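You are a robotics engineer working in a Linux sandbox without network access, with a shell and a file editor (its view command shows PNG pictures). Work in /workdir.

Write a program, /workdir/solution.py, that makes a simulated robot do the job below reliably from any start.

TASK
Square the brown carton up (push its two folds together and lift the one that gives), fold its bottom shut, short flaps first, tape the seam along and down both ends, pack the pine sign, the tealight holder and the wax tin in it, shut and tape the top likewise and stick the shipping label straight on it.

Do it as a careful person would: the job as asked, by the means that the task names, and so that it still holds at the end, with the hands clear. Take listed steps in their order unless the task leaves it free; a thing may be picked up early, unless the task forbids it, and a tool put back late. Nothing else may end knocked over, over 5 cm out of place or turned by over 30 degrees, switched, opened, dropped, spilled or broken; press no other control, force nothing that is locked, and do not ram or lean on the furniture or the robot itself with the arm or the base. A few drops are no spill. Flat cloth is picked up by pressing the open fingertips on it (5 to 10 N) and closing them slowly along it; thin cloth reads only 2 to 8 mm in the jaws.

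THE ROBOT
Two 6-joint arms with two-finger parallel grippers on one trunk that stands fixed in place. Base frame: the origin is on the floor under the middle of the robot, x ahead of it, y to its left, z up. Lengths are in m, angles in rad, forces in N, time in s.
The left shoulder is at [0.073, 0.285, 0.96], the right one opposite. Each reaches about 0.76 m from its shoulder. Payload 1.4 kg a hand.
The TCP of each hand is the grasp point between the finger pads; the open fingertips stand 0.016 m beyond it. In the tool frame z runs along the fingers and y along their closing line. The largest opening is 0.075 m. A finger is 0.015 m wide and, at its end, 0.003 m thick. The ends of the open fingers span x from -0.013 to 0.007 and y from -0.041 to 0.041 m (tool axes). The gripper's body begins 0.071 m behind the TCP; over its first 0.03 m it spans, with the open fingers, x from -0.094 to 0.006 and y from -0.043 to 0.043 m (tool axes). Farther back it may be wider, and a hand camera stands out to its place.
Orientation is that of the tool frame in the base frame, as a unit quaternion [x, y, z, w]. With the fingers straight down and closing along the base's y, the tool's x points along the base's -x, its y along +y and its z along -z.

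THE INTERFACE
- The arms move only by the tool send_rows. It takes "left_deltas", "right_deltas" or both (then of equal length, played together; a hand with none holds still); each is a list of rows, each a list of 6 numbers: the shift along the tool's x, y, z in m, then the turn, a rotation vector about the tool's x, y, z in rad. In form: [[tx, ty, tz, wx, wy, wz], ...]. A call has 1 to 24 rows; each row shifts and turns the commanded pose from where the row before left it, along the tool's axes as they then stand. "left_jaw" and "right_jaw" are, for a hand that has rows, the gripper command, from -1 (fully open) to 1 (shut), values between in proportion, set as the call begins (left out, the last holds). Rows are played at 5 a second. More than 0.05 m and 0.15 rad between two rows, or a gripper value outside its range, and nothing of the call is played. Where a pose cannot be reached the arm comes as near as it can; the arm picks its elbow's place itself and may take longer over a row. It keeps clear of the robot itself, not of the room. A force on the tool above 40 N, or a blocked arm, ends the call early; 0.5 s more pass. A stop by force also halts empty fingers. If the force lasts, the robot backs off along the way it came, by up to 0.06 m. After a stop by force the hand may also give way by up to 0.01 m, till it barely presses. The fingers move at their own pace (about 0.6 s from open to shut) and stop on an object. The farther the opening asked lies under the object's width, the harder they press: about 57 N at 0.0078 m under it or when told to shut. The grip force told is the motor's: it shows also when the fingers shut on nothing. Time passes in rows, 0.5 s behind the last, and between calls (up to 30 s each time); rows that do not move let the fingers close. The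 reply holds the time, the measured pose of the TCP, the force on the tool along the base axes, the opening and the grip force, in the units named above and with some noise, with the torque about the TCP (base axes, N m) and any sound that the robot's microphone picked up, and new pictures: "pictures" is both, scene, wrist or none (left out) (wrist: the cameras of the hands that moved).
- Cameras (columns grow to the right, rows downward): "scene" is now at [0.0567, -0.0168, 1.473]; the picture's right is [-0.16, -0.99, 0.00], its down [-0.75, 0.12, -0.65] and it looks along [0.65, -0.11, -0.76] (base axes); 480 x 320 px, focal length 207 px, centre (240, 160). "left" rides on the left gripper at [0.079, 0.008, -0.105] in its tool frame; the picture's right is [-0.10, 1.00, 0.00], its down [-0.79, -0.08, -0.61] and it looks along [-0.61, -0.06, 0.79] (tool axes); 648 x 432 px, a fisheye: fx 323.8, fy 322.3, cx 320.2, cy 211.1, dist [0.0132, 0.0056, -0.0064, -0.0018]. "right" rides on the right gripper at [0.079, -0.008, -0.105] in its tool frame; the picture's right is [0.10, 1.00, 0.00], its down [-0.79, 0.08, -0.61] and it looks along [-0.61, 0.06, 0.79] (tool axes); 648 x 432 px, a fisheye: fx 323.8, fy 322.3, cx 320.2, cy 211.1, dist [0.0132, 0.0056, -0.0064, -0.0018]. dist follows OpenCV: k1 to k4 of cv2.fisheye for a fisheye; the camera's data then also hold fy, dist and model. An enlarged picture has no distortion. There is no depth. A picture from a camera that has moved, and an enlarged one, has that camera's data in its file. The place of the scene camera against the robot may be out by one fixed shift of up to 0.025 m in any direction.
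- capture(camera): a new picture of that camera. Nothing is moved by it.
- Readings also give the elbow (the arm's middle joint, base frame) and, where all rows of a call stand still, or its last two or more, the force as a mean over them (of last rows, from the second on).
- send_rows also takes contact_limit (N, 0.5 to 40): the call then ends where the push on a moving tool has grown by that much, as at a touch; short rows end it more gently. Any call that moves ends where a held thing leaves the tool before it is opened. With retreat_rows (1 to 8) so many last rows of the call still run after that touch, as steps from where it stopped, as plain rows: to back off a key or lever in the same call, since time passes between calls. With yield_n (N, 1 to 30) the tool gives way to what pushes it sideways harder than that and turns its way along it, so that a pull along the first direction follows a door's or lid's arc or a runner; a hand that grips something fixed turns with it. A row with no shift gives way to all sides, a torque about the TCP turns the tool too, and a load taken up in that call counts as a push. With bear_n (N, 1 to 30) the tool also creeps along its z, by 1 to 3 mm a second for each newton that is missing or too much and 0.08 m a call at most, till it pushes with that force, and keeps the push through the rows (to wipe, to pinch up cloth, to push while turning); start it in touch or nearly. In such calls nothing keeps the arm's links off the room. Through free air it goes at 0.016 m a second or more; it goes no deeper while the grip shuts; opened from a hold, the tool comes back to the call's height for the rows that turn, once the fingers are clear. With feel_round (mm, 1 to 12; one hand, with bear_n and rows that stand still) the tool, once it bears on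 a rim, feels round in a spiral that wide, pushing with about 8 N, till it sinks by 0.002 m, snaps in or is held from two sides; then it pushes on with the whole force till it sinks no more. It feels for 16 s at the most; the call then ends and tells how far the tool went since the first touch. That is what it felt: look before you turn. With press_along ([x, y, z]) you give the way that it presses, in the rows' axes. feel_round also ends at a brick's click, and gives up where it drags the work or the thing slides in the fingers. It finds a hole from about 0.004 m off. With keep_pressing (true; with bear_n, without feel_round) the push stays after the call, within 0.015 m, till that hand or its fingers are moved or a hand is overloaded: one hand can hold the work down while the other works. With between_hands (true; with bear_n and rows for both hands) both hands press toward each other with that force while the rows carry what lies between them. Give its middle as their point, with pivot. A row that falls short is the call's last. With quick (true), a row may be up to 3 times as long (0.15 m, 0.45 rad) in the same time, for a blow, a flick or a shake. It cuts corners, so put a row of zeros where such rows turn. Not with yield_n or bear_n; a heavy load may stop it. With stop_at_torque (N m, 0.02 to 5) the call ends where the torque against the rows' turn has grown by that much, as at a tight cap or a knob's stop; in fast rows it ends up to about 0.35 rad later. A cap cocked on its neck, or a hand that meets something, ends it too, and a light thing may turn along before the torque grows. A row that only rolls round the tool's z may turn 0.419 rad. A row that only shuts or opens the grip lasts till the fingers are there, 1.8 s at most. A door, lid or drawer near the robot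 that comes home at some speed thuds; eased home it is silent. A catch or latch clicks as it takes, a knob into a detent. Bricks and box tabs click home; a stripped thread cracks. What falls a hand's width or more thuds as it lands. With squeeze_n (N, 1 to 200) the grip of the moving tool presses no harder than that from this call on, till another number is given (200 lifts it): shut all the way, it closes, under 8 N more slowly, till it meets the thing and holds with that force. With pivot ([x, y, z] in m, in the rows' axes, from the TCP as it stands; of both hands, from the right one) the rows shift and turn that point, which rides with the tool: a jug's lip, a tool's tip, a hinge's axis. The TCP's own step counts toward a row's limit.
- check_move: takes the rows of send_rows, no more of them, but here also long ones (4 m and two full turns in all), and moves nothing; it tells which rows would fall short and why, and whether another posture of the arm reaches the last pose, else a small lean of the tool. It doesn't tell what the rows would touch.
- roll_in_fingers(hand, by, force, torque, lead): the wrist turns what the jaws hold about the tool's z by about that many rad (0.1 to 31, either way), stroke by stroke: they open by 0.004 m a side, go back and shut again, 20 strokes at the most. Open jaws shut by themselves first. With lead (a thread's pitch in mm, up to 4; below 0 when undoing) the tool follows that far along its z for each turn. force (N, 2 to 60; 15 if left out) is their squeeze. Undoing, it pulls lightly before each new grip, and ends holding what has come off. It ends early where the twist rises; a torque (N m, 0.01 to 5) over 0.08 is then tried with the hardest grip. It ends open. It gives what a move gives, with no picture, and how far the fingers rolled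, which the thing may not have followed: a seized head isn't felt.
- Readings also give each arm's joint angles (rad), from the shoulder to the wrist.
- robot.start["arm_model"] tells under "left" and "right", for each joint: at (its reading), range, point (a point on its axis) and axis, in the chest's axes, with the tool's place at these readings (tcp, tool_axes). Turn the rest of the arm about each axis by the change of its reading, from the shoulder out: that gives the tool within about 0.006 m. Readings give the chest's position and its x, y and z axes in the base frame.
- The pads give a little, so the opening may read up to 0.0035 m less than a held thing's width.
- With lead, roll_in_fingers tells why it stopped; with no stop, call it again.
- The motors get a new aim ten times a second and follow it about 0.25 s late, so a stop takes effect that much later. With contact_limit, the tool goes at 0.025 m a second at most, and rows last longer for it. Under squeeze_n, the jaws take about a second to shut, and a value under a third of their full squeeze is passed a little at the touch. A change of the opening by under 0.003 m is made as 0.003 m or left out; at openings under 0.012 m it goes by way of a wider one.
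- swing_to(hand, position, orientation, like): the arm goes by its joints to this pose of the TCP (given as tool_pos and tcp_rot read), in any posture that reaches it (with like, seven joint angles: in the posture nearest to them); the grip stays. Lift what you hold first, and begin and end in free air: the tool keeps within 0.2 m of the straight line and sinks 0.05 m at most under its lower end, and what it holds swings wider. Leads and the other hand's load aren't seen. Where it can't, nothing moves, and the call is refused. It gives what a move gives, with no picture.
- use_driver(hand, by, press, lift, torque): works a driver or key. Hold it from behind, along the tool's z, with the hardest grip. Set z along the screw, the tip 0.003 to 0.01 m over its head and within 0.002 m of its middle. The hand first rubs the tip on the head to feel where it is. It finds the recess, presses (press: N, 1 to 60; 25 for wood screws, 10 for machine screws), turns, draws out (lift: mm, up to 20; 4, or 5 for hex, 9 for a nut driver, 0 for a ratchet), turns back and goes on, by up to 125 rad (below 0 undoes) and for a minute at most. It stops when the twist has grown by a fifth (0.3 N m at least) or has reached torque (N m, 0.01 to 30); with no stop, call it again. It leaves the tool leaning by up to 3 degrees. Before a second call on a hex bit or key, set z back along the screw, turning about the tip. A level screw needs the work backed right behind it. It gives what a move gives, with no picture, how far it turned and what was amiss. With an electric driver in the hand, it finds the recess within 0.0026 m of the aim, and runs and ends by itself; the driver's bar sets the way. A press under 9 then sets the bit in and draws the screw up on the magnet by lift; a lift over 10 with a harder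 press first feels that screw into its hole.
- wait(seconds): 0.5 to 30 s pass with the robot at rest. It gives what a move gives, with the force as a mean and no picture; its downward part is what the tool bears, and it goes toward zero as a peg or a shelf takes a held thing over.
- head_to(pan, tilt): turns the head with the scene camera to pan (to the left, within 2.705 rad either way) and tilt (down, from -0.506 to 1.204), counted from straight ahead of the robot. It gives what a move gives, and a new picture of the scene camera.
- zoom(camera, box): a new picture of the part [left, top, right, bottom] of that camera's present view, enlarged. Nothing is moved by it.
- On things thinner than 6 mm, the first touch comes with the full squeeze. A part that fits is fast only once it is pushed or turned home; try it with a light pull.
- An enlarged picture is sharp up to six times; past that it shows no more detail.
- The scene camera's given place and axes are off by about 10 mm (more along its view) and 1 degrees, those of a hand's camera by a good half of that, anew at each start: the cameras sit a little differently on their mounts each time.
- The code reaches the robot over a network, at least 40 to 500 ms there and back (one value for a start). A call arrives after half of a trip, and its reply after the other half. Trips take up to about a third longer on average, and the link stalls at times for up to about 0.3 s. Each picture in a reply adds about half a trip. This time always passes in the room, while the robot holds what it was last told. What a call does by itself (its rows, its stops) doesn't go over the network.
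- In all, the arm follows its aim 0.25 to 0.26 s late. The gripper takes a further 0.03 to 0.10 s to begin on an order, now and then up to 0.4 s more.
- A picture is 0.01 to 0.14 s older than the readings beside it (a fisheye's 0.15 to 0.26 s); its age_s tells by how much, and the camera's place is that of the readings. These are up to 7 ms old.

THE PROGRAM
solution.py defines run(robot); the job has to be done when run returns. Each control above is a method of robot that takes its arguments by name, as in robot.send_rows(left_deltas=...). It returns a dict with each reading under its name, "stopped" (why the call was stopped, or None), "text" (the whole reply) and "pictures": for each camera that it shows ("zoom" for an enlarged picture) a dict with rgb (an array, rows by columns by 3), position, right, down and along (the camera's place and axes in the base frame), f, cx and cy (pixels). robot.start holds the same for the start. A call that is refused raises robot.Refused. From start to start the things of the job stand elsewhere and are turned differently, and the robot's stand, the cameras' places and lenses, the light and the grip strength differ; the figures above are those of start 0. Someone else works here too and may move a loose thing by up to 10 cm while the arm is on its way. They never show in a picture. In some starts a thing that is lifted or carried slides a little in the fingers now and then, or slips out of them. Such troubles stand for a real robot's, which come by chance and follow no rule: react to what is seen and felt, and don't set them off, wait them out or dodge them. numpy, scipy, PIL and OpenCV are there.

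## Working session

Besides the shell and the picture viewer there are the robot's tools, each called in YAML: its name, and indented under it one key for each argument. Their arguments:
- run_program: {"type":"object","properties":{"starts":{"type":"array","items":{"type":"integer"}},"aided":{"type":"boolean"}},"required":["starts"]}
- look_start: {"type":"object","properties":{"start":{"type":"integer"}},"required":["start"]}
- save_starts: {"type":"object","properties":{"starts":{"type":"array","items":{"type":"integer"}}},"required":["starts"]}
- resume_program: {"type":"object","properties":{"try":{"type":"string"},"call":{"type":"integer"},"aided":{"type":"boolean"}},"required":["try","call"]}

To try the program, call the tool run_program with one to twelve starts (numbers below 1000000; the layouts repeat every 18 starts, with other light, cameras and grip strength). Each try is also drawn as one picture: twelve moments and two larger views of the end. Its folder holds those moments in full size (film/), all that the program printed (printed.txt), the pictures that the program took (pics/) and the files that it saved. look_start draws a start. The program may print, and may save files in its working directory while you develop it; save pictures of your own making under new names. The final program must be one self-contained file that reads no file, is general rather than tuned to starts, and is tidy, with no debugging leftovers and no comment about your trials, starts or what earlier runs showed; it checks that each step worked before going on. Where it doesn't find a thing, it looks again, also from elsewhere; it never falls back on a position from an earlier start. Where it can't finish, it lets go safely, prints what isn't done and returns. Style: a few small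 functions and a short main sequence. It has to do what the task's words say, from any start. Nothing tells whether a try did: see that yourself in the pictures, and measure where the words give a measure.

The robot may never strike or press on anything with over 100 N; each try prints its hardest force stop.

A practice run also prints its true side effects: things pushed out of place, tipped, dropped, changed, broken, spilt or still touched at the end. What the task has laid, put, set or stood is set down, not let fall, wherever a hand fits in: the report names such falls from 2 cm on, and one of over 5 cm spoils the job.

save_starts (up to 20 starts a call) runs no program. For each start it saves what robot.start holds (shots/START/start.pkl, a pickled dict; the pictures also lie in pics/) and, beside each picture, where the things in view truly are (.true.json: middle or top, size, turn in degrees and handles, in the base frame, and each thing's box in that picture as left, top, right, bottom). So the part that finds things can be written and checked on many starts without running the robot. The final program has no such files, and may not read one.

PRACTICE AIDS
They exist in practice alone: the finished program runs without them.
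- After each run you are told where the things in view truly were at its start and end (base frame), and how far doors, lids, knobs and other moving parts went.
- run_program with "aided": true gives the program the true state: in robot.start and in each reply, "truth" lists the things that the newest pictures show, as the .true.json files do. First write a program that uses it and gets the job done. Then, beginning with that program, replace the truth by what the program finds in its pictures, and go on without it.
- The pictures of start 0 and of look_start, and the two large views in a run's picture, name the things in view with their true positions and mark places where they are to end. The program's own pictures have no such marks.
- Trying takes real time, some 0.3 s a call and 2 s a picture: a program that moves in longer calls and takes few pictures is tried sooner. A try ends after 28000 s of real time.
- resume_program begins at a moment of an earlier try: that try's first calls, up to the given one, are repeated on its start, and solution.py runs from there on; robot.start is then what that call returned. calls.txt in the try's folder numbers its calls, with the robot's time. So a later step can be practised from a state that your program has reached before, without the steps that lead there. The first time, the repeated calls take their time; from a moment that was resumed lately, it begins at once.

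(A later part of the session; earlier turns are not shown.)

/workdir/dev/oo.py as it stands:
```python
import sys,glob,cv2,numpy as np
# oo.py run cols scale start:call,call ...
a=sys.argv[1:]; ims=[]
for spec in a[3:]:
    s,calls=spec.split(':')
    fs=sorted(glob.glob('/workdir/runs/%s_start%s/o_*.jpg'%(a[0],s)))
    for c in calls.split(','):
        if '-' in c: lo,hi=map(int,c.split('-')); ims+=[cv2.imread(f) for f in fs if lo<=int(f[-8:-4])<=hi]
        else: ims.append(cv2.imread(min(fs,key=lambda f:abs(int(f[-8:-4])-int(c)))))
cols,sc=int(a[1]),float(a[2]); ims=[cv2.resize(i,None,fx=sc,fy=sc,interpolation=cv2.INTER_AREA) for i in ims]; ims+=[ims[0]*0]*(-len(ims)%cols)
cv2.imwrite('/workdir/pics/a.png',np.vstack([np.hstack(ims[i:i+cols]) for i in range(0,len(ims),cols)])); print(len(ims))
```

```bash
cd /workdir && cat src/c_things.py src/h_tape.py; cat dev/aid.py
```

```text
# ---------------------------------------------------------------- the things

LYING, BOTTOM_UP, LYING_TAPED, UPRIGHT = range(4)
NEAR, FAR, LEFT_END, RIGHT_END = range(4)
HALF_LENGTH, HALF_WIDTH, LONG_HINGE, SHORT_HINGE, FLAP = 0.105, 0.075, 0.051, 0.047, 0.075
CARD, FLAT = 0.0035, 2
OPEN, SHUT = (0, 0, 0, 0), (90, 90, 90, 90)


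class Carton(namedtuple('Carton', 'foot yaw turns skew flaps taped', defaults=(90, OPEN, False))):
    """foot: the middle of the side it rests on. turns: how often it has been tipped away from the robot; a fraction if it leans.
    skew: the angle between its walls. flaps: how far the four flaps that point up are folded in; taped: whether for good."""

    @property
    def axes(self):
        return yawed(self.yaw)

    @property
    def across(self):
        return self.axes[:, 0]

    @property
    def along(self):
        return self.axes[:, 1]

    @property
    def tilt(self):
        return 90 * (self.turns - BOTTOM_UP)

    @property
    def middle(self):
        if self.turns == LYING:
            return self.foot + HALF_WIDTH * (sin(self.skew) * UP - cos(self.skew) * self.along) + CARD * UP
        if self.turns == UPRIGHT:
            return self.foot + 0.054 * UP
        return self.foot + ((LONG_HINGE + FLAP) * cos(self.tilt) + (HALF_WIDTH + CARD) * sin(self.tilt)) * UP

    @property
    def top(self):
        return self.middle + 0.053 * UP

    def fold(self, skew):
        """Where the fold that gives is, with the lying carton opened to skew."""
        return self.foot - (HALF_LENGTH + 0.15 * cos(skew)) * self.along + (0.15 * sin(skew) + CARD) * UP

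    def faces(self):
        """Walls and flaps, each as a corner and two sides."""
        axis, along, side = (self.axes @ turn(LEFT, 90 * self.turns)).T
        slant = sin(self.skew) * side - cos(self.skew) * along
        end = sin(self.skew) * along + cos(self.skew) * side
        sign = -1 if self.turns == UPRIGHT else 1
        walls = [(-sign * HALF_WIDTH * slant, 2 * HALF_LENGTH * along, -sign * side, LONG_HINGE),
                 (sign * HALF_WIDTH * slant, 2 * HALF_LENGTH * along, sign * side, LONG_HINGE),
                 (HALF_LENGTH * along, 2 * HALF_WIDTH * slant, end, SHORT_HINGE),
                 (-HALF_LENGTH * along, 2 * HALF_WIDTH * slant, -end, SHORT_HINGE)]
        bottom = self.flaps if self.turns == BOTTOM_UP else OPEN if self.turns == LYING else SHUT
        top = self.flaps if self.turns == UPRIGHT else OPEN
        faces = []
        for (middle, run, out, hinge), *angles in zip(walls, bottom, top):
            corner = self.middle + middle + 0.003 * out - run / 2
            faces.append((corner - hinge * axis, run, 2 * hinge * axis))
            faces += [(corner + k * hinge * axis + 0.015 * run, 0.97 * run, FLAP * (k * cos(a) * axis - sin(a) * out))
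                      for k, a in zip((-1, 1), angles)]
        return np.array(faces)

    def corners(self):
        faces = self.faces()
        return np.vstack([faces[:, 0] + a * faces[:, 1] + b * faces[:, 2] for a in (0, 0.5, 1) for b in (0, 1)])

    def block(self):
        corners = self.corners() @ self.axes
        return Block(self.axes @ (corners.max(0) + corners.min(0)) / 2, self.axes, np.ptp(corners, axis=0) / 2)


ROLLER = 0.012
ROLL = np.array([-0.109, 0.059, 0])
GUN_BALLS = [(x, 0.0335, 0, 0.016) for x in np.linspace(-0.165, -0.282, 5)] + [(-0.025, 0.018, 0, 0.026), (-0.06, 0.03, 0, 0.028)]
GUN_BALLS = np.array(GUN_BALLS + [(*(ROLL + 0.028 * yawed(a)[0]), 0.03) for a in range(0, 360, 60)])


class Gun(namedtuple('Gun', 'roller axes')):
    """The tape gun. Its x runs from the handle to the roller, its y toward the roll's side."""

    @property
    def hub(self):
        return self.roller + self.axes @ (ROLL + 0.026 * UP)

    def block(self):
        return Block(self.roller + self.axes @ [-0.1415, 0.0505, 0], self.axes, np.array([0.154, 0.063, 0.029]))


class Hold(namedtuple('Hold', 'at axes')):
    """The gun's roller and axes in the tool's axes."""

    def pose(self, gun, force=ZERO):
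        return Pose(gun.roller, gun.axes @ self.axes.T, force, self.at)

    def gun(self, tcp, axes):
        return Gun(tcp + axes @ self.at, axes @ self.axes)

    def load(self):
        held = np.column_stack([self.at + GUN_BALLS[:, :3] @ self.axes.T, GUN_BALLS[:, 3]])
        return held, 4.5, self.at + self.axes @ [-0.125, 0.045, 0]


def handle_hold(side, slant, behind, above):
    """A hold on the handle, with the hand's camera toward the roller (side -1) or away from it (side 1).
    A hand that slants over the roll has to hold farther behind and higher, to keep off it."""
    z, y = np.array([cos(slant), 0, -sin(slant)]), side * LEFT
    axes = np.array([np.cross(y, z), y, z])
    return Hold(-axes @ ([-behind, 0.0335, above] + 0.002 * z), axes)


GOODS = {'pine sign': (0.14, 0.05, 0.019), 'tealight holder': (0.052, 0.052, 0.04), 'wax tin': (0.056, 0.056, 0.028)}
LABEL = (0.114, 0.076, 0.0002)

# ---------------------------------------------------------------- the tape gun

CARRY_HOLDS = [handle_hold(1, *how) for how in ((75, 0.215, 0), (85, 0.219, 0.003), (95, 0.228, 0.008), (105, 0.24, 0.011))]
WORK_HOLD = handle_hold(-1, 75, 0.195, 0)


def hold_room(arms, hold, *guns):
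    return min(0.02, arms.room(['gun', 'black board'], 0.06, left=[hold.pose(gun).back(by) for gun in guns for by in (0, 0.08)]))


def pick_gun(arms, eyes, hold):
    """Lift the gun; gives the hold as it has come out."""
    arms.arm['left'].take()
    gun = approach(arms, eyes.gun, lambda gun: dict(left=hold.pose(gun).back(0.07)), opening=0.06)
    arms.move(step=0.012, rest=1, left=hold.pose(gun))
    hold = hold._replace(at=hold.at - max(0, arms.held_up('left') - 0.002) * hold.axes[:, 2])  # DEV log(arms, 'pick held up %.0f' % (1000 * arms.held_up('left')))
    arms.move(rest=4, opening=0, left=hold.pose(gun))
    expect(0.012 < arms.gap('left') < 0.035, 'the handle is not between the fingers')
    arms.arm['left'].take(*hold.load(), hold.pose(gun))
    arms.things.pop('gun')
    arms.move(step=0.012, left=hold.pose(gun).moved(0.03 * UP))
    return hold


def put_gun(arms, eyes, hold, gun):
    arms.set_down('left', hold.pose(gun), 0.06)
    eyes.foresee_gun(gun)


def move_gun(arms, eyes, to):
    """Lay the gun at one of its places on its board."""
    place = eyes.gun_places[to]
    for _ in range(3):
        gun = eyes.gun()
        if norm(gun.block().middle - place.block().middle) < 0.025 and gun.axes[:, 0] @ place.axes[:, 0] > cos(12):
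            return
        hold = max(CARRY_HOLDS, key=lambda hold: hold_room(arms, hold, gun, place))
        put_gun(arms, eyes, pick_gun(arms, eyes, hold), place)
        arms.park('left')
    raise Trouble('the tape gun is not in its place')


def gun_stand(arms):
    """Where the gun waits between jobs: across the free end of its board, so that both holds reach it."""
    board, feeder = arms.things['black board'], arms.things['feeder']

    def lying(yaw, ahead, aside):
        return lying_gun([*(board.middle + board.axes @ [ahead, aside, 0])[:2], yaw])

    def room(*place):
        gun = lying(*place)
        body = gun.roller + GUN_BALLS[:, :3] @ gun.axes.T
        return min(hold_room(arms, CARRY_HOLDS[0], gun), hold_room(arms, WORK_HOLD, gun), (feeder.gap(body) - GUN_BALLS[:, 3]).min() - 0.004)

    return lying(*best(room, (-80, -90, -70, -100), (-0.085, -0.065, -0.045), (0.09, 0.065, 0.04, 0.01)))


def roller_at(box, hold, along, height, lean, push=0.0, press=0.0):
    """The gun upright in the seam's plane, its handle leaning toward the left end."""
    nose, way = -cos(lean) * UP - sin(lean) * box.along, cos(lean) * box.along - sin(lean) * UP
    gun = Gun(box.top + along * box.along + height * UP, np.column_stack([nose, -way, np.cross(way, nose)]))
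    return hold.pose(gun, push * box.along - press * UP)


def sight_gun(arms, eyes, hold):
    """Measure how the gun really sits in the hand."""
    tcp, axes = arms.reading('left')
    gun = eyes.held_gun(hold.gun(tcp, axes))
    hold = Hold(axes.T @ (gun.roller - tcp), axes.T @ gun.axes)
    arms.arm['left'].take(*hold.load(), arms.arm['left'].origin)
    return hold


def tack(arms, box, hold):
    """A short strip across the middle of the seam keeps the flaps shut while the right hand makes way.
    Tells whether the tape was heard to unroll."""
    def roller(along, *how):
        return roller_at(box, hold, along, *how)

    for press in (7, 10, 13):
        arms.move(step=0.012, rest=2, left=roller(0, 0.028, 25))
        arms.trim('left')
        arms.move(step=0.005, rest=1, left=[roller(0, 0.008, 25), roller(0, ROLLER - 0.004, 25, 0, press)])
        arms.heard.clear()
        arms.move(step=0.01, rest=1, left=roller(0.075, ROLLER - 0.004, 25, 0, press))
        unrolled = 'rip' in arms.heard
        arms.move(step=0.012, left=[roller(0.075, ROLLER, 25), roller(0.075, 0.08, 25), roller(0.09, 0.12, 25)])
        if unrolled:
            return True
    return False


def steady(box, across, force=0.0, height=0.0):
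    """The right fingertips on the shut flaps: beside the seam with the hand leaning out of the gun's way, or on the seam."""
    along, bearing, pitch = (np.interp(across, [0, 0.055], ends) for ends in ([-0.06, -0.04], [50, 40], [46, 35]))
    axes = frame(box.axes @ [-cos(pitch) * sin(bearing), cos(pitch) * cos(bearing), -sin(pitch)], UP)
    return Pose(box.top + along * box.along + across * box.across + height * UP, axes, -force * UP, np.array([-0.011, 0, 0.015]))


def run_strip(arms, eyes, hold):
    """One strip up the right end, along the seam and down the left end, cut off on the blade.
    Tells whether the tape was heard to unroll on both ends."""
    box, end, tail = eyes.box, HALF_LENGTH + CARD + ROLLER, 0.055

    def roll(*places, step=0.006, rest=1, trim=()):
        arms.heard.clear()
        arms.move(step=step, rest=rest, left=[roller_at(box, hold, *place) for place in places])
        arms.trim('left', box.across, *trim)
        return arms.heard.copy()

    def take_hold(push):
        roll((-end - 0.012, -tail + 0.003, 8), (-end - 0.002, -tail + 0.004, 6), trim=[UP])
        roll((-end, -tail + 0.005, 6, push), rest=2)
        if 'rip' in roll((-end, -0.022, 6, 5)):
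            return True
        roll((-end - 0.012, -0.025, 8))

    roll((-end - 0.025, 0.05, 15), (-end - 0.025, -tail + 0.003, 12), step=0.025, trim=(UP, box.along))
    expect(any(take_hold(push) for push in (6, 7.5, 9)), 'the tape does not take hold')
    early = roll((-end, -0.002, 7, 5), trim=[UP])
    early |= roll((-end, 0.004, 8, 3), (-end + 0.002, ROLLER, 10, 1), trim=[UP])
    early |= roll((-end + 0.012, ROLLER + 0.003, 14), (-end + 0.024, ROLLER + 0.002, 18), trim=[box.along])
    arms.arm['left'].bias = arms.arm['left'].bias * [1, 1, 0]
    for along, lean in ((-0.085, 20), (-0.03, 31), (0.03, 42), (0.085, 50)):
        early |= roll((along, ROLLER, lean, 0, 7), step=0.01, trim=[box.along])
    arms.move(step=0.012, right=[steady(box, 0.055), steady(box, 0.055, 0, 0.035), steady(box, 0, 0, 0.035)])
    box = eyes.carton()
    arms.reach(right=steady(box, 0, 0, 0.015))
    arms.move(step=0.008, right=[steady(box, 0), steady(box, 0, 14)])
    early |= roll((end - 0.02, ROLLER, 54, 0, 5), (end - 0.012, ROLLER, 58), trim=[box.along])
    early |= roll((end - 0.002, ROLLER / 2, 61), (end, -0.008, 63), (end, -0.02, 63), trim=[UP])
    late = roll((end, -0.022, 63, -5), (end, -0.037, 63, -6), trim=[UP])
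    early |= late
    late |= roll((end, -tail, 63, -6), trim=[UP])
    down_the_end = 'rip' in late and arms.lag('left')[2] > -0.02
    roll((end, -tail, 28, -4), step=0.008)
    roll((0.16, -0.03, 25), (0.17, 0.06, 20), step=0.012)
    return down_the_end and 'snap' not in early


def seal(arms, eyes):
    """Fold the long flaps shut and tape them."""
    if eyes.carton().taped:
        slide(arms, eyes, eyes.site, taping_yaw(eyes.site) - 2)
        arms.park()
    else:
        shut_long_flaps(arms, eyes)
    hold = pick_gun(arms, eyes, WORK_HOLD)
    arms.move(left=arms.aim('left').moved(0.08 * UP))
    box = eyes.carton()
    arms.travel(left=roller_at(box, hold, 0.03, 0.05, 25))
    hold = sight_gun(arms, eyes, hold)
    if not box.taped:
        expect(tack(arms, box, hold), 'the tape does not take hold')
        arms.withdraw('right')
        expect(eyes.carton().flaps[NEAR] > 68, 'the tack does not hold')
        eyes.or_else = []
        box = eyes.carton(skew=90, flaps=SHUT, taped=True)
    expect(abs(box.yaw - taping_yaw(eyes.site)) < 14, 'the carton has turned')
    arms.travel(right=steady(box, 0.055, 0, 0.03), opening=0)
    arms.move(step=0.008, rest=1, right=[steady(box, 0.055), steady(box, 0.055, 14)])
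    arms.move(rest=2, left=roller_at(box, hold, -0.06, 0.05, 15))
    hold = sight_gun(arms, eyes, hold)
    whole = run_strip(arms, eyes, hold)  # DEV print('STRIP', whole)
    arms.withdraw('right')
    put_gun(arms, eyes, hold, eyes.gun_places['stand'])
    arms.park()  # DEV eyes.carton(); ends(arms, eyes)
    expect(whole, 'the strip is not whole')


# ======== development only: truth-backed eyes, logging ========
import pickle, os
np.set_printoptions(precision=3, suppress=True, linewidth=160)
def carton_fit(th):
    def model(x):
        K=Rot.from_rotvec(x[3:6]).as_matrix(); H,L,W=K.T; a=x[6]; d=-np.cos(a)*L+np.sin(a)*W; n=np.sin(a)*L+np.cos(a)*W; o=x[:3]
        side={'front':(o-0.075*d-0.00175*W,L,0.051),'back':(o+0.075*d+0.00175*W,-L,0.051),'left':(o+0.105*L+0.00175*n,d,0.047),'right':(o-0.105*L-0.00175*n,-d,0.047)}
        r=[]
        for k,(p,ax,h) in side.items():
            t=th.get('brown carton %s wall'%k)
            if t: r+=[*(p-t['centre']),*(0.1*(H+t['axis'])),0.1*(a-np.radians(180-t['now'] if k=='back' else t['now']))]
            for e,sg in (('bottom',1),('top',-1)):
                t=th.get('brown carton %s %s flap'%(k,e))
                if t: r+=[*(p-sg*h*H-t['pivot']),*(0.1*(sg*ax-t['axis']))]
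        return r+[1e-5*(a-np.pi/2)]*7
    top=None
    for b in (0,1.57,-1.57,3.0):
        s=least_squares(model,[0.4,0,0.82,0,b,0,1.4])
        if top is None or s.cost<top.cost: top=s
        if top.cost<2e-5: break
    x=top.x
    return x[:3],Rot.from_rotvec(x[3:6]).as_matrix(),np.degrees(x[6])
def true_carton(th,old):
    o,K,a=carton_fit(th); yaw=yaw_of(K[:,1])-90; H=yawed(yaw).T@K[:,0]
    pitch=np.degrees(np.arctan2(-H[2],H[0])); turns=int(round(pitch/90))%4
    foot=on_table(o+(0.075*cos(a)*K[:,1] if turns==0 else 0))
    names={1:('front bottom','back bottom','left bottom','right bottom'),3:('back top','front top','left top','right top')}.get(turns)
    flaps=tuple(th.get('brown carton %s flap'%n,{'now':old.flaps[i]})['now'] for i,n in enumerate(names)) if names else (0,0,0,0)
    box=Carton(foot,yaw,turns,a,flaps)
    return box,(wrap(pitch,90),np.degrees(np.arcsin(K[2,1])),o[2]-box.middle[2])
def true_gun(t,G0):
    c=np.array(t['centre']); d=np.array(t['handles'][0])-c
    def f(w):
        G=Rot.from_rotvec(w).as_matrix()@G0; n=G[:,0]
        return [*((G@[-0.0935,-0.017,0]-d)/0.0005),(np.degrees(np.arccos(np.clip(G[2,2],-1,1)))-t['tilt'])/0.3,*(0.02*w),wrap(yaw_of(n)-t['yaw'])/0.5]
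    G=yawed(t['yaw']) if t['tilt']<3 else Rot.from_rotvec(least_squares(f,np.zeros(3)).x).as_matrix()@G0
    return Gun(c+G@[0.1415,-0.0505,0],G)
def true_block(t):
    lo,hi=t['foot_top_z']; return Block(np.array([*t['centre'][:2],(lo+hi)/2]),yawed(t['yaw']),np.array([*t['size'][:2],hi-lo])/2)
LAST={}
def overlay(v,name,*shapes):
    im=(v.picture['rgb']*(0.65+0.35*v.open)[...,None]).astype(np.uint8)
    for s in shapes:
        for u in v.project(Sketch(s,v.eye,0.005).points): cv2.circle(im,tuple(int(k) for k in np.round(u)),0,(0,255,255),-1)
    cv2.putText(im,'%d %s'%(CALLS[0],name),(4,14),0,0.5,(255,255,0),1); cv2.imwrite('o_%04d.jpg'%CALLS[0],im[...,::-1])
def show_box(b): return '%d (%.3f %.3f) y%.0f a%.0f%s'%(b.turns,*b.foot[:2],b.yaw,b.skew,np.round(b.flaps).astype(int) if b.turns%2 else '')
class DevEyes(Eyes):
    said=None
    def look(s,*a,**k):
        s.view=v=Eyes.look(s,*a,**k); import sys; pic=dict(v.picture); pic['rgb']=cv2.imencode('.png',pic['rgb'])[1]
        with open('data.pkl','ab') as f:
            pickle.dump(dict(tag=sys._getframe(1).f_code.co_name,call=CALLS[0],pic=pic,truth=LAST.get('truth'),mount=s.mount.copy(),box=s.box and tuple(s.box),hidden=s.hidden(k.get('with_load',True)),
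                whole=None if s.whole.picture is getattr(s,'kept',None) else s.whole.picture,pose={h:s.arms.reading(h) for h in SIDE},things={k:tuple(t) for k,t in s.things.items()}),f)
        s.kept=s.whole.picture; return v
    def th(s): return {t['name']:t for t in LAST.get('truth') or []}
    def shows_carton(s,view,box,plainly):
        ok=Eyes.shows_carton(s,view,box,plainly); q=view.quality(solid(box.faces()),'card'); overlay(view,show_box(box)+' q%.2f %.2f %.2f'%q,solid(box.faces())); text='BOX '+show_box(box); th=s.th()
        if sum('wall' in n or 'flap' in n for n in th)>=4:
            t,off=true_carton(th,box); e=1000*(box.foot-t.foot)[:2]
            if t.turns!=box.turns or np.abs(e).max()>6 or abs(t.yaw-box.yaw)>2.5 or abs(t.skew-box.skew)>2.5 or np.abs(np.subtract(t.flaps,box.flaps)).max()>6: text+=' TRUE '+show_box(t)
            if max(abs(off[0]),abs(off[1]))>2.5: text+=' OFF %.0f %.0f'%off[:2]
        else: text+=' ?'
        if not ok or q[1]<0.13: text+=' Q %.2f %.2f %.2f'%q
        if not ok or s.said is None or s.said.turns!=box.turns or norm(s.said.foot-box.foot)>0.004 or np.abs(carton_numbers(s.said)-carton_numbers(box)).max()>2.5 or 'TRUE' in text: log(s.arms,text)
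        s.said=box; return ok
    def gun(s):
        try: g=Eyes.gun(s)
        except Trouble: overlay(s.view,'no gun'); raise
        overlay(s.view,'gun q%.2f %.2f %.2f'%s.view.quality(gun_shape(g),'red'),gun_shape(g)); t=s.th().get('red tape gun')
        if t and norm(g.roller-true_gun(t,g.axes).roller)>0.007: log(s.arms,'gun err %s tilt %s'%(np.round(1000*(g.roller-true_gun(t,g.axes).roller)),t['tilt']))
        return g
    def held_gun(s,guess):
        try: g=Eyes.held_gun(s,guess)
        except Trouble: overlay(s.view,'no held gun',gun_shape(guess)); raise
        overlay(s.view,'held q%.2f %.2f %.2f'%s.view.quality(gun_shape(g),'red'),gun_shape(g)); t=s.th().get('red tape gun')
        log(s.arms,'held gun off %s %s true %s'%(np.round(1000*(g.roller-guess.roller)),np.degrees(Rot.from_matrix(g.axes@guess.axes.T).as_rotvec()).round(),np.round(1000*(true_gun(t,g.axes).roller-guess.roller)) if t else '?'))
        return g
import builtins
LOUD=[False]
def print(*a):
    with open('log.txt','a') as f: builtins.print(*a,file=f)
    if LOUD[0]: builtins.print(*a)
def say(*a):
    print(*a)
    if not LOUD[0]: builtins.print(*a)
def troubled(arms,eyes,title,trouble):
    import traceback; tb=traceback.extract_tb(trouble.__traceback__)
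    say('#%d T %s: %s'%(CALLS[0],'>'.join(f.name for f in tb[1:] if f.name not in ('g','expect','move','traced_move','call')),str(trouble)[:110])); save()
    if eyes.whole is not None: overlay(eyes.look(eyes.box.middle+0.04*UP,0.27),'trouble')
def steps(arms,eyes,last=99):
    while STEP[0]<min(last+1,len(STEPS)):
        log(arms,'STEP %d %s'%(STEP[0],STEPS[STEP[0]][0])); save()
        if not attempt(arms,eyes,*STEPS[STEP[0]]): say('FAILED step',STEP[0],'#%d'%CALLS[0]); return
        STEP[0]+=1
    save(); say('DONE to step',STEP[0]-1,'#%d'%CALLS[0])
def log(arms,text): print('%4.0f #%d %s'%(arms.reply['time'],CALLS[0],text))
CALLS=[0]
class Counted:
    def __init__(s,r): s._r=r; s.start=r.start; s.Refused=r.Refused
    def __getattr__(s,n):
        def call(**k):
            CALLS[0]+=1; r=getattr(s._r,n)(**k); LAST['truth']=r.get('truth')
            extra=[l for l in r.get('text','').split('\n') if l and not l.startswith(('time','left','right','chest','head','stops so far','stopped in','picture','zoom','truth'))]
            extra+=[l.replace('out of reach, approached as far as the arm can:','') for l in r.get('text','').split('\n') if 'out of reach' in l]
            if extra and n=='send_rows': print('     #%d'%CALLS[0],' | '.join(extra)[:150])
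            return r
        return call
def traced(name):
    f=globals()[name]
    def g(arms,*a,**k):
        log(arms,'> '+name); save(); return f(arms,*a,**k)
    g.__name__=name; globals()[name]=g
for n in 'lay_out push_folds press_over shift stand_up lay_down ease_short_flaps fold_short_flaps shut_long_flaps crease_long_flap tow pick_gun tack run_strip pick_good draw_near stow_good peel_label lay_label rub_label let_go'.split(): traced(n)
CROP=np.s_[80:293,160:480]; ONLY=None; TRACE=set(); SHOW='wrist'; FORCES=False; SPLIT=0; LOCAL=False
def fmt(v): return '('+' '.join('%d'%round(k) for k in v)+')'
_move=Arms.move
def move(s,*a,**k):
    import sys; fr=sys._getframe(1); name=fr.f_code.co_name
    n=min([len(k[h]) if isinstance(k[h],list) else 1 for h in SIDE if h in k])
    if name in TRACE and SPLIT and n>SPLIT:
        for i in range(0,n,SPLIT): traced_move(s,name,*a,**{**k,'rest':k.get('rest',0) if i+SPLIT>=n else 0,**{h:k[h][i:i+SPLIT] for h in SIDE if h in k}})
    else: traced_move(s,name,*a,**k)
def traced_move(s,name,*a,**k):
    _move(s,*a,**k)
    if name in TRACE:
        hands=[h for h in SIDE if h in k]; text=' '.join('%s%s%s'%(h[0].upper(),fmt(1000*s.lag(h)),'F'+fmt(s.reply[h+'_force']) if FORCES else '') for h in hands); th={}
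        for h in ([h for h in hands if ONLY in (None,h)] if SHOW=='wrist' else ['zoom'] if SHOW=='zoom' else []):
            if h=='zoom': v=EYE[0].look(np.mean([s.aim(h).point for h in hands],0),0.16); im=v.picture['rgb'].copy()
            else: r=s.robot.capture(camera=h); im=cv2.resize(r['pictures'][h]['rgb'][CROP],(480,320),interpolation=cv2.INTER_CUBIC); im=(255*(im/255)**0.7).astype(np.uint8)
            th.update({t['name']:t for t in LAST['truth'] or []})
            cv2.putText(im,'%d %s %s'%(CALLS[0],name,h),(4,14),0,0.5,(255,255,0),1); cv2.imwrite('o_%04d.jpg'%CALLS[0],im[...,::-1])
        if sum('wall' in n or 'flap' in n for n in th)>=2:
            t,off=true_carton(th,EYE[0].box); text+=' T '+show_box(t)+(' OFF %.0f %.0f %.3f'%off if max(abs(off[0]),abs(off[1]),500*abs(off[2]))>2.5 else '')
            if LOCAL:
                o,K,_=carton_fit(th); text+=' in '+' '.join(fmt(1000*K.T@(s.where(h)-o))+fmt(100*K.T@s.reading(h)[1][:,2]) for h in hands)
            elif t.turns==0: text+=''.join(' %s%.0f'%(''.join(w[0] for w in n.split()[2:4]),v['now']) for n,v in th.items() if 'flap' in n and abs(v['now'])>1)
        if 'red tape gun' in th and len(s.arm['left'].held):
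            b=EYE[0].box; g0=MORE.get('hold',WORK_HOLD).gun(*s.reading('left')); g=true_gun(th['red tape gun'],g0.axes)
            text+=' G%s rot%s apart %.0f'%(fmt(1000*(g.roller-b.top)@b.axes),fmt(np.degrees(Rot.from_matrix(g.axes@g0.axes.T).as_rotvec())@b.axes),1000*apart(s.body('left'),s.body('right')))
        log(s,' .%s %s'%(name[:5],text))
Arms.move=move; EYE=[]
_play=Arms.play
def play(s,aims,jaws):
    import sys; n=_play(s,aims,jaws)
    for h in aims[0]:
        p,R=s.arm[h].command; tcp,A,_=chain(h,s.angles(h),AS_TOLD)
        if norm(p-tcp)>0.032 or norm(s.reply[h+'_force'])>15+norm(s.aim(h).force):
            with open('defl.txt','a') as f: builtins.print(CALLS[0],sys._getframe(4).f_code.co_name,h,'%.0f %.2f %.1f %.1f'%(1000*norm(p-tcp),Rot.from_matrix(R.T@A).magnitude(),norm(s.aim(h).force),norm(s.reply[h+'_force'])),(solve(h,p,R,AS_TOLD)[0]-s.angles(h)).round(2),file=f)
    return n
Arms.play=play
_route=Arms.route
def route(s,hand,goal,other,ignore):
    q=_route(s,hand,goal,other,ignore); b=s.arm[hand].balls(q); g=np.minimum(s.clearance(b,ignore),apart(b,other))
    if g.min()<min(0.012,g[0]-0.004,g[-1]-0.004): print('     #%d ROUTE'%CALLS[0],hand,np.round(1000*g[::2]).astype(int))
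    return q
Arms.route=route
_row=Arm.row
def row(s,aim):
    q,m=joints(s.name,[aim])
    if m[0]<-0.03 and CALLS[0]!=getattr(s,'warned',None): s.warned=CALLS[0]; print('     #%d REACH'%CALLS[0],s.name,aim.point,q[0].round(1),m.round(2))
    return _row(s,aim)
Arm.row=row

STEP=[0]
def save(name=None):
    e=EYE[0]; a=e.arms
    if e.whole is None: return
    st=dict(e={k:(tuple(v) if isinstance(v,tuple) else v) for k,v in e.__dict__.items() if k in('mount','box','site','table_edge','lying_gun','label_side')},whole=e.whole.picture,
        things={k:tuple(t) for k,t in a.things.items()},arm={h:{k:(tuple(v) if k in ('aim','origin') and v is not None else v) for k,v in a.arm[h].__dict__.items()} for h in SIDE},calls=CALLS[0],time=a.reply['time'],at=np.r_[a.reading('left')[0],a.reading('right')[0]],
        more={k:tuple(v) for k,v in e.gun_places.items()},step=STEP[0],faults=dict(FAULTS),q=np.r_[a.angles('left'),a.angles('right')])
    pickle.dump(st,open('s_%d.pkl'%CALLS[0],'wb'))
    if name: log(a,'saved '+name)
MORE={}
def restore(run):
    import glob; p=np.r_[EYE[0].arms.angles('left'),EYE[0].arms.angles('right')]
    st=min((pickle.load(open(f,'rb')) for f in glob.glob('/workdir/runs/%s/s_*.pkl'%(run if '_' in run else run+'_*'))),key=lambda st:0.01*abs(st.get('time',0)-EYE[0].arms.reply['time'])+0.3*norm(st['q']-p)); FAULTS.update(st['faults']); e=EYE[0]; a=e.arms; e.__dict__.update(st['e']); e.box=Carton(*e.box); e.lying_gun=Gun(*e.lying_gun); e.whole=View(st['whole'],e.mount)
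    a.things.update({k:Block(*t) for k,t in st['things'].items()}); CALLS[0]=st['calls']; e.gun_places={k:Gun(*v) for k,v in st['more'].items()}; STEP[0]=st.get('step',0)
    if abs(st['time']-a.reply['time'])>0.6: print('RESTORE MISMATCH',st['time'],a.reply['time'])
    for h in SIDE: a.arm[h].__dict__.update(st['arm'][h]); a.arm[h].aim=Pose(*a.arm[h].aim); a.arm[h].origin=a.arm[h].origin and Pose(*a.arm[h].origin)
def run(robot):
    import traceback
    robot=Counted(robot); arms=Arms(robot)
    EYE.append(EYES(robot,arms))
    try: main(arms,EYE[0])
    except Trouble as e: say('#%d TROUBLE %s'%(CALLS[0],e))
    except Exception: say(traceback.format_exc()[-700:])
    robot.head_to(pan=2.5,tilt=-0.4)
EYES=DevEyes

def peek(arms,hand,eye,target,name='peek'):
    """wrist camera at eye looking at target"""
    c=np.array([0.079,0,-0.105]); v=unit(np.array([-0.61,0,0.79])); C=frame(v,np.array([0.79,0,0.61])); best_=None
    for spin in range(0,360,20):
        R=frame(target-eye,UP+0.01*AHEAD)@yawed(spin)@C.T; p=Pose(eye,R,ZERO,c); r=arms.room(opening=0,**{hand:[p]})
        if best_ is None or r>best_[0]: best_=r,p
    if best_[0]<0: print('peek no room',best_[0]); return
    arms.travel(opening=0,**{hand:best_[1]}); im=arms.robot.capture(camera=hand)['pictures'][hand]['rgb']; im=cv2.resize(im[56:376,84:564],(480,320)); im=(255*(im/255)**0.7).astype(np.uint8)
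    cv2.putText(im,'%d %s %s'%(CALLS[0],name,hand),(4,14),0,0.5,(255,255,0),1); cv2.imwrite('o_%04d.jpg'%CALLS[0],im[...,::-1])
def ends(arms,eyes):
    b=eyes.box
    for h in SIDE: peek(arms,h,b.top+SIDE[h]*0.27*b.along+0.12*UP-0.05*b.across,b.top+SIDE[h]*0.105*b.along-0.03*UP)
    arms.park()
```

resume_program:
  try: "194_start121"
  call: 399
  aided: true

```text
start 121: the program ran to its end; ended at 858 s after 22 calls; force stops 0; side effects: none; picture: runs/197_start121/film.png
truly, at the start (base frame, m): pine sign middle [0.571, -0.465, 0.764], turned -73.0 degrees; brown carton inside top [0.408, 0.0, 0.818], turned -80.0 degrees; tealight holder middle [0.469, -0.545, 0.775], turned -79.0 degrees; wax tin middle [0.443, -0.451, 0.769], turned -75.0 degrees; shipping label middle [0.629, 0.382, 0.83], turned -92.0 degrees; brown carton back bottom flap middle [0.391, -0.155, 0.751], turned to 0.0 degrees (shut 90.0, open 0.0); brown carton left bottom flap middle [0.363, 0.023, 0.748], turned to 0.0 degrees (shut 90.0, open 0.0); brown carton front bottom flap middle [0.365, -0.008, 0.742], turned to 0.0 degrees (shut 90.0, open 0.0); brown carton back wall middle [0.478, -0.14, 0.751], turned to 178.0 degrees (shut 90.0, open 0.0); brown carton left wall middle [0.447, 0.037, 0.748], turned to 2.0 degrees (shut 90.0, open 0.0); brown carton back top flap middle [0.566, -0.125, 0.751], turned to 0.0 degrees (shut 90.0, open 0.0); brown carton left top flap middle [0.531, 0.052, 0.748], turned to 0.0 degrees (shut 90.0, open 0.0); brown carton front top flap middle [0.54, 0.023, 0.742], turned to 0.0 degrees (shut 90.0, open 0.0); red work board middle [0.504, -0.484, 0.747], turned -75.0 degrees; red tape gun middle [0.553, 0.245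, 0.784], turned -2.0 degrees; carton leaflet middle [0.741, -0.085, 0.873], turned -89.0 degrees
truly, at the end (base frame, m): brown carton middle [0.473, -0.082, 0.792], turned -88.0 degrees; pine sign middle [0.433, -0.087, 0.757], turned 88.0 degrees; brown carton inside top [0.396, -0.084, 0.748], turned -88.0 degrees; tealight holder middle [0.378, -0.077, 0.764], turned 91.0 degrees; wax tin middle [0.443, -0.451, 0.769], turned -75.0 degrees; shipping label middle [0.629, 0.382, 0.83], turned -92.0 degrees; brown carton back top flap middle [0.32, -0.08, 0.881], turned to 1.1 degrees (shut 90.0, open 0.0); brown carton front top flap middle [0.474, -0.082, 0.881], turned to -1.3 degrees (shut 90.0, open 0.0); brown carton right top flap middle [0.399, -0.205, 0.873], turned to -26.6 degrees (shut 90.0, open 0.0); brown carton left top flap middle [0.393, 0.042, 0.873], turned to -26.5 degrees (shut 90.0, open 0.0); brown carton back wall middle [0.319, -0.081, 0.793], turned to 87.8 degrees (shut 90.0, open 0.0); brown carton right wall middle [0.399, -0.188, 0.793], turned to 92.2 degrees (shut 90.0, open 0.0); brown carton left wall middle [0.393, 0.025, 0.793], turned to 92.2 degrees (shut 90.0, open 0.0); brown carton front bottom flap middle [0.435, -0.083, 0.742], turned to 90.3 degrees (shut 90.0, open 0.0); brown carton back bottom flap middle [0.357, -0.079, 0.742], turned to 89.9 degrees (shut 90.0, open 0.0); brown carton right bottom flap middle [0.399, -0.15, 0.746], turned to 90.0 degrees (shut 90.0, open 0.0)
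truly, parts that move: brown carton back bottom flap turns from 90 (shut) to 0 (open) degrees: 0 at the start, -9.4 to 90.4 on the way, 89.9 at the end; brown carton left bottom flap turns from 90 (shut) to 0 (open) degrees: 0 at the start, -45.2 to 172 on the way, 90 at the end; brown carton front bottom flap turns from 90 (shut) to 0 (open) degrees: 0 at the start, 0 to 90.5 on the way, 90.3 at the end; brown carton back wall turns from 90 (shut) to 0 (open) degrees: 178 at the start, 45 to 178 on the way, 87.8 at the end; brown carton left wall turns from 90 (shut) to 0 (open) degrees: 2 at the start, 2 to 135 on the way, 92.2 at the end; brown carton back top flap turns from 90 (shut) to 0 (open) degrees: 0 at the start, -1.5 to 2.3 on the way, 1.1 at the end; brown carton left top flap turns from 90 (shut) to 0 (open) degrees: 0 at the start, -69.8 to 0 on the way, -26.5 at the end; brown carton front top flap turns from 90 (shut) to 0 (open) degrees: 0 at the start, -2.3 to 7.5 on the way, -1.3 at the end
 825 #399 > stow_good
 825 #400 BOX 3 (0.397 -0.081) y0 a90[  4  -3 -25 -25] ?
 837 #405  .stow_ R(0 2 -1)F(-2 -3 1) T 3 (0.396 -0.081) y2 a92[  1  -1 -26 -27]
 839 #407  .stow_ R(-1 0 -4)F(1 2 2) T 3 (0.396 -0.081) y2 a92[  1  -1 -25 -27]
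 842 #409  .stow_ R(-2 -2 -4)F(-10 -6 1) T 3 (0.396 -0.081) y2 a92[  1  -1 -26 -25]
 844 #411  .stow_ R(-10 -6 -8)F(0 0 5) T 3 (0.398 -0.081) y2 a92[  1  -1 -26 -25]
 844 #411 set (-10 -6 -8)
     #412 the right forearm leant on something, up to 4 N
     #413 the right forearm leant on something, up to 5 N
 848 #414  .stow_ R(0 1 5)F(-2 0 -4) T 3 (0.396 -0.081) y2 a92[  1  -1 -25 -27]
 850 #416  .stow_ R(3 2 10)F(9 5 0) T 3 (0.396 -0.081) y2 a92[  1  -1 -25 -27]
 852 #418  .stow_ R(0 1 8)F(1 0 -4) T 3 (0.396 -0.081) y2 a92[  1  -1 -26 -27]
 854 #420  .stow_ R(-1 1 9)F(-1 1 -5) T 3 (0.396 -0.081) y2 a92[  1  -1 -26 -27]
```

```bash
cd /workdir && cat src/i_pack.py
```

```text
# ---------------------------------------------------------------- packing

# How a thing may be gripped (height, offsets, turns), and where it is put (how far from the middle, the hand's lean, on what level).
Stowage = namedtuple('Stowage', 'grip offs spins across tilt level')
STOWAGE = {'pine sign': Stowage(0.005, (0, -0.02, 0.02), (0, 180), 0.032, 16, 0.008),
           'tealight holder': Stowage(0.022, (0,), (0, 90, 180, 270), -0.028, -14, 0.013),
           'wax tin': Stowage(0.009, (0,), range(0, 360, 15), 0.032, 14, 0.027)}
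FINGER_BACKS = np.array([(x, k * y, z) for k in (-1, 1) for *xs, y, z in ((-0.013, 0.007, 0.041, 0.016), (-0.022, 0.007, 0.05, -0.015)) for x in xs])


def packing_place(arms, eyes):
    """As near to the right shoulder as the goods' board allows."""
    def at(y):
        return Carton(on_table([eyes.site[0], y]), 0, UPRIGHT)

    return at(*best(lambda y: min(board_gaps(arms, at(y))[1], 0.03) - 0.2 * abs(y + 0.08), np.arange(-0.08, 0.04, 0.01))).foot


def to_neighbours(arms, name, points):
    return min([1] + [arms.things[other].gap(points).min() for other in GOODS if other in arms.things and other != name])


def grasp_room(arms, pose):
    q = joints('right', [pose])[0][0]
    return min(0.01, (q - EASY_LOW)[2] / 20 + 0.01, arms.room([*GOODS, 'red board'], 0.075, right=[pose, pose.back(0.06)]))


def best_grasp(arms, name, good):
    """A grasp by its sides, from above, where its neighbours leave room for the fingers."""
    def grasp(off, spin, ahead, aside):
        axes = good.axes @ yawed(spin) @ turn(LEFT, -ahead) @ turn(AHEAD, aside) @ down()
        return Pose(good.middle + good.axes @ [off, 0, plan.grip + 0.015 * sin(abs(aside)) - good.half[2]], axes)

    def merit(off, spin, ahead, aside):
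        pose = grasp(off, spin, ahead, aside)
        beside = min(0.012, to_neighbours(arms, name, pose.tcp + FINGER_BACKS @ pose.axes.T))
        return grasp_room(arms, pose) + beside / 2 - 0.1 * abs(off) - 0.0002 * abs(ahead) - 0.0001 * abs(aside)

    plan = STOWAGE[name]
    return grasp(*best(merit, plan.offs, plan.spins, (0, -7, 7), (0, -7, 7)))


def draw_near(arms, eyes, name):
    """Drag a thing that an upright hand cannot reach to a better place, with the fingertips on its top."""
    def fingers(good, height, force=0.0):
        axes = yawed(yaw_of(good.middle - root)) @ turn(LEFT, -np.interp(norm((good.middle - root)[:2]), [0.45, 0.62], [10, 42])) @ down()
        return Pose(good.middle + (good.half[2] + height) * UP, axes, -force * UP)

    def moved(x, y):
        return good._replace(middle=good.middle + [x, y, 0])

    def merit(*by):
        to = moved(*by)
        outline = np.vstack([to.corners(), to.middle + np.outer([-1, 0, 1], to.half[0] * to.axes[:, 0]) / 2])
        clear = min(0.025, to_neighbours(arms, name, outline), arms.things['carton'].gap(to.middle) - 0.06)
        return clear - max(0.48, norm((to.middle - root)[:2])) - 3 * max(0, board.gap(on_table(to.middle)) + 0.02) - 0.2 * norm(by)

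    root, board = shoulder('right', AS_TOLD), arms.things['red board']
    good = approach(arms, lambda: eyes.good(name), lambda good: dict(right=fingers(good, 0.04)), opening=0)
    goal = moved(*best(merit, *2 * [np.arange(-0.08, 0.081, 0.01)]))
    arms.move(step=0.008, rest=1, right=[fingers(good, 0), fingers(good, -0.006, 4)])
    arms.move(step=0.008, rest=1, right=fingers(goal, -0.006, 4))
    arms.move(step=0.012, right=[fingers(goal, 0), fingers(goal, 0.05)])
    arms.things[name] = goal


def pick_good(arms, eyes, name):
    """Lift one of the goods; gives its width between the fingers."""
    length, width, height = GOODS[name]
    for other in list(GOODS)[list(GOODS).index(name) + 1:]:
        eyes.good(other)
    for _ in range(2):
        if grasp_room(arms, best_grasp(arms, name, eyes.good(name))) < 0.003:
            draw_near(arms, eyes, name)
    good = approach(arms, lambda: eyes.good(name), lambda good: dict(right=best_grasp(arms, name, good).back(0.06)), opening=0.075)
    pose = best_grasp(arms, name, good)
    expect(grasp_room(arms, pose) > -0.004, f'the {name} is out of reach')
    for above in (0.043, 0.03):
        arms.move(step=0.01, rest=1, right=pose.back(above))
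        arms.trim('right', AHEAD, LEFT)
    arms.move(step=0.007, rest=1, right=pose)
    expect(arms.lag('right')[2] > -0.009, f'the fingers have come down on the {name}')
    arms.grip(right=0)
    held = min((width, height), key=lambda size: abs(arms.gap('right') - size))
    expect(abs(arms.gap('right') - held) < 0.007, f'the {name} is not between the fingers')
    line = good.middle + np.outer([-0.5, 0, 0.5], (length - width) * good.axes[:, 0])
    arms.arm['right'].take([(*((point - pose.tcp) @ pose.axes), 0.03) for point in line], 0.6, ZERO, pose)
    arms.things.pop(name)
    arms.move(step=0.015, right=pose.back(0.05))
    return held


def stow_good(arms, eyes, name, width):
    """Lower it through the carton's middle, where alone the hand has room, and lean the hand to set it down at one side."""
    def inside(box, k, height, aside=0):
        lowest = plan.level + plan.grip + 0.026 * sin(abs(k * plan.tilt))
        axes = box.axes @ turn(AHEAD, aside) @ turn(LEFT, -k * plan.tilt) @ down(90)
        return Pose(box.foot + k * plan.across * box.across + (lowest + height) * UP, axes)

    def above_carton(box):
        return inside(box, 0, 0.205 - plan.level, *best(lambda aside: min(0.15, joints('right', [inside(box, 0, 0.2, aside)])[1][0]), (0, 4, 8, 12)))

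    plan = STOWAGE[name]
    box = approach(arms, eyes.carton_place, lambda box: dict(right=above_carton(box)))
    arms.move(step=0.012, rest=1, right=inside(box, 0, 0.125 - plan.level))
    arms.trim('right', AHEAD, LEFT)
    arms.move(step=0.01, rest=1, right=[inside(box, 0.2, 0.07 - plan.level), inside(box, 1, 0.012)])
    arms.trim('right')
    arms.move(step=0.005, rest=2, right=inside(box, 1, -0.004))  # DEV log(arms, 'set %s' % fmt(1000 * arms.lag('right')))
    expect(arms.lag('right')[2] > -0.025 and abs(arms.gap('right') - width) < 0.007, f'the {name} does not get to the bottom')
    arms.arm['right'].take()
    arms.grip(right=width + 0.009)
    arms.move(step=0.012, right=[inside(box, 1, 0).back(0.035), inside(box, 0.2, 0.09 - plan.level), inside(box, 0, 0.125 - plan.level), above_carton(box)])


def open_up(arms, eyes):
    """Bring the carton near the goods and splay its short flaps, to make room for the hand."""
    ease_short_flaps(arms, eyes, packing_place(arms, eyes), (-70, -25))
    arms.park()


def pack(arms, eyes, name):
    width = pick_good(arms, eyes, name)
    try:
        stow_good(arms, eyes, name, width)
    except Trouble:
        if arms.gap('right') > 0.01 or eyes.box.block().gap(on_table(arms.where('right')) + 0.1 * UP) > -0.045:
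            raise
        print(f'The {name} has slipped out into the carton.')
        let_go(arms, eyes)
    arms.park('right')  # DEV overlay(eyes.look(eyes.box.middle, 0.12), 'in'); print([(n[:4], fmt(1000 * (t['centre'] - eyes.box.foot)), t['tilt']) for n, t in eyes.th().items() if n in GOODS])
```

```bash
cd /workdir && python3 dev/oo.py 197 3 1 121:400-421 && grep -n "set \|\[('" runs/194_start*/log.txt | cut -c1-200 | head -80
```

```text
12
runs/194_start110/log.txt:97: 713 #382 set (0 -1 -6)
runs/194_start110/log.txt:98:[('pine', '(31 -2 17)', 0), ('teal', '(118 -369 35)', 0), ('wax ', '(121 -467 29)', 0)]
runs/194_start110/log.txt:103: 756 #406 set (-3 -3 -8)
runs/194_start110/log.txt:104:[('pine', '(31 -2 17)', 0), ('teal', '(-34 1 24)', 0), ('wax ', '(121 -467 29)', 0)]
runs/194_start110/log.txt:109: 797 #428 set (-2 -1 -9)
runs/194_start110/log.txt:110:[('pine', '(32 -3 17)', 0), ('teal', '(-35 0 24)', 0), ('wax ', '(32 -1 40)', 0)]
runs/194_start115/log.txt:103: 711 #384 set (0 2 -10)
runs/194_start115/log.txt:104:[('pine', '(31 0 17)', 0), ('teal', '(50 -360 35)', 0), ('wax ', '(147 -373 29)', 0)]
runs/194_start115/log.txt:112: 753 #409 set (-1 -1 -4)
runs/194_start115/log.txt:113:[('pine', '(31 1 17)', 0), ('teal', '(-35 4 23)', 0), ('wax ', '(147 -372 29)', 0)]
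runs/194_start115/log.txt:120: 793 #431 set (-2 -1 -5)
runs/194_start115/log.txt:121:[('pine', '(31 1 17)', 0), ('teal', '(-35 4 23)', 0), ('wax ', '(32 5 40)', 0)]
runs/194_start117/log.txt:105: 858 #396 set (0 -1 -6)
runs/194_start117/log.txt:106:[('pine', '(30 1 17)', 0), ('teal', '(108 -379 35)', 0), ('wax ', '(13 -404 29)', 0)]
runs/194_start117/log.txt:111: 907 #419 set (-11 -6 -6)
runs/194_start117/log.txt:114:[('pine', '(31 1 17)', 0), ('teal', '(-23 8 26)', 4), ('wax ', '(13 -404 29)', 0)]
runs/194_start117/log.txt:122: 980 #458 set (-10 -2 -15)
runs/194_start117/log.txt:123:[('pine', '(44 0 17)', 0), ('teal', '(-41 5 25)', 4), ('wax ', '(48 3 40)', 0)]
runs/194_start118/log.txt:108: 911 #387 set (0 -1 -5)
runs/194_start118/log.txt:109:[('pine', '(34 0 17)', 0), ('teal', '(13 -226 35)', 0), ('wax ', '(63 -310 29)', 0)]
runs/194_start118/log.txt:115: 965 #411 set (-8 -7 -6)
runs/194_start118/log.txt:118:[('pine', '(33 -1 17)', 0), ('teal', '(-18 6 26)', 4), ('wax ', '(62 -311 29)', 0)]
runs/194_start118/log.txt:123:1017 #434 set (-10 -3 -18)
runs/194_start118/log.txt:124:[('pine', '(48 0 17)', 0), ('teal', '(-46 7 25)', 4), ('wax ', '(35 -2 40)', 0)]
runs/194_start119/log.txt:114: 877 #421 set (-1 0 -3)
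runs/194_start119/log.txt:115:[('pine', '(33 2 17)', 0), ('teal', '(-23 -299 35)', 0), ('wax ', '(-29 -209 29)', 0)]
runs/194_start119/log.txt:120: 924 #444 set (-7 -6 -7)
runs/194_start119/log.txt:123:[('pine', '(34 2 17)', 0), ('teal', '(-22 7 25)', 4), ('wax ', '(-29 -209 29)', 0)]
runs/194_start119/log.txt:127: 969 #466 set (-9 -2 -18)
runs/194_start119/log.txt:128:[('pine', '(37 3 17)', 0), ('teal', '(-31 3 24)', 0), ('wax ', '(37 -5 40)', 0)]
runs/194_start120/log.txt:100: 736 #398 set (0 0 -4)
runs/194_start120/log.txt:101:[('pine', '(29 -1 17)', 0), ('teal', '(180 -360 35)', 0), ('wax ', '(167 -458 29)', 0)]
runs/194_start120/log.txt:105: 778 #421 set (-5 -4 -6)
runs/194_start120/log.txt:108:[('pine', '(29 -1 17)', 0), ('teal', '(-29 6 24)', 0), ('wax ', '(166 -458 29)', 0)]
runs/194_start120/log.txt:112: 821 #443 set (-1 -1 -7)
runs/194_start120/log.txt:113:[('pine', '(30 -1 17)', 0), ('teal', '(-34 5 24)', 0), ('wax ', '(33 3 40)', 0)]
runs/194_start121/log.txt:95: 797 #383 set (-2 3 -12)
runs/194_start121/log.txt:96:[('pine', '(35 -6 17)', 0), ('teal', '(71 -464 35)', 0), ('wax ', '(45 -370 29)', 0)]
runs/194_start121/log.txt:100: 842 #406 set (-10 -6 -8)
runs/194_start121/log.txt:103:[('pine', '(36 -6 17)', 0), ('teal', '(-19 3 24)', 0), ('wax ', '(46 -370 29)', 0)]
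runs/194_start121/log.txt:107: 887 #428 set (-11 -1 -19)
runs/194_start121/log.txt:108:[('pine', '(41 -6 17)', 0), ('teal', '(-19 2 24)', 0), ('wax ', '(46 -1 40)', 0)]
runs/194_start122/log.txt:102: 744 #382 set (0 0 -2)
runs/194_start122/log.txt:103:[('pine', '(33 -3 17)', 0), ('teal', '(43 -373 35)', 0), ('wax ', '(-14 -453 29)', 0)]
runs/194_start122/log.txt:107: 784 #404 set (-8 -1 -6)
runs/194_start122/log.txt:108:[('pine', '(34 -4 17)', 0), ('teal', '(-23 -2 24)', 0), ('wax ', '(-14 -454 29)', 0)]
runs/194_start122/log.txt:112: 826 #425 set (-3 -2 -5)
runs/194_start122/log.txt:113:[('pine', '(33 -3 17)', 0), ('teal', '(-35 -1 24)', 0), ('wax ', '(33 1 41)', 0)]
runs/194_start124/log.txt:123: 781 #416 set (-1 0 -7)
runs/194_start124/log.txt:124:[('pine', '(34 3 17)', 0), ('teal', '(177 -236 35)', 0), ('wax ', '(190 -334 29)', 0)]
runs/194_start124/log.txt:130: 826 #441 set (0 0 -5)
runs/194_start124/log.txt:131:[('pine', '(35 3 17)', 0), ('teal', '(-37 5 24)', 0), ('wax ', '(190 -334 29)', 0)]
runs/194_start124/log.txt:137: 871 #465 set (0 0 -5)
runs/194_start124/log.txt:138:[('pine', '(34 3 17)', 0), ('teal', '(-38 5 23)', 0), ('wax ', '(30 3 40)', 0)]
runs/194_start125/log.txt:96: 782 #414 set (-2 -3 -5)
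runs/194_start125/log.txt:97:[('pine', '(35 -1 17)', 0), ('teal', '(-13 -409 35)', 0), ('wax ', '(-8 -311 29)', 0)]
runs/194_start125/log.txt:102: 828 #438 set (0 0 -5)
runs/194_start125/log.txt:103:[('pine', '(35 -1 17)', 0), ('teal', '(-33 -5 24)', 0), ('wax ', '(-8 -311 29)', 0)]
runs/194_start125/log.txt:108: 874 #461 set (-2 -3 -4)
runs/194_start125/log.txt:109:[('pine', '(35 0 17)', 0), ('teal', '(-34 -4 24)', 0), ('wax ', '(34 -2 40)', 0)]
runs/194_start126/log.txt:113: 766 #408 set (-1 -1 -6)
runs/194_start126/log.txt:114:[('pine', '(34 2 17)', 0), ('teal', '(74 -441 35)', 0), ('wax ', '(84 -343 29)', 0)]
runs/194_start126/log.txt:120: 811 #433 set (-7 -5 -8)
runs/194_start126/log.txt:123:[('pine', '(36 2 17)', 0), ('teal', '(-22 10 26)', 4), ('wax ', '(86 -343 29)', 0)]
runs/194_start126/log.txt:130: 856 #457 set (-12 -2 -19)
runs/194_start126/log.txt:131:[('pine', '(42 2 17)', 0), ('teal', '(-23 6 23)', 0), ('wax ', '(51 4 40)', 0)]
```

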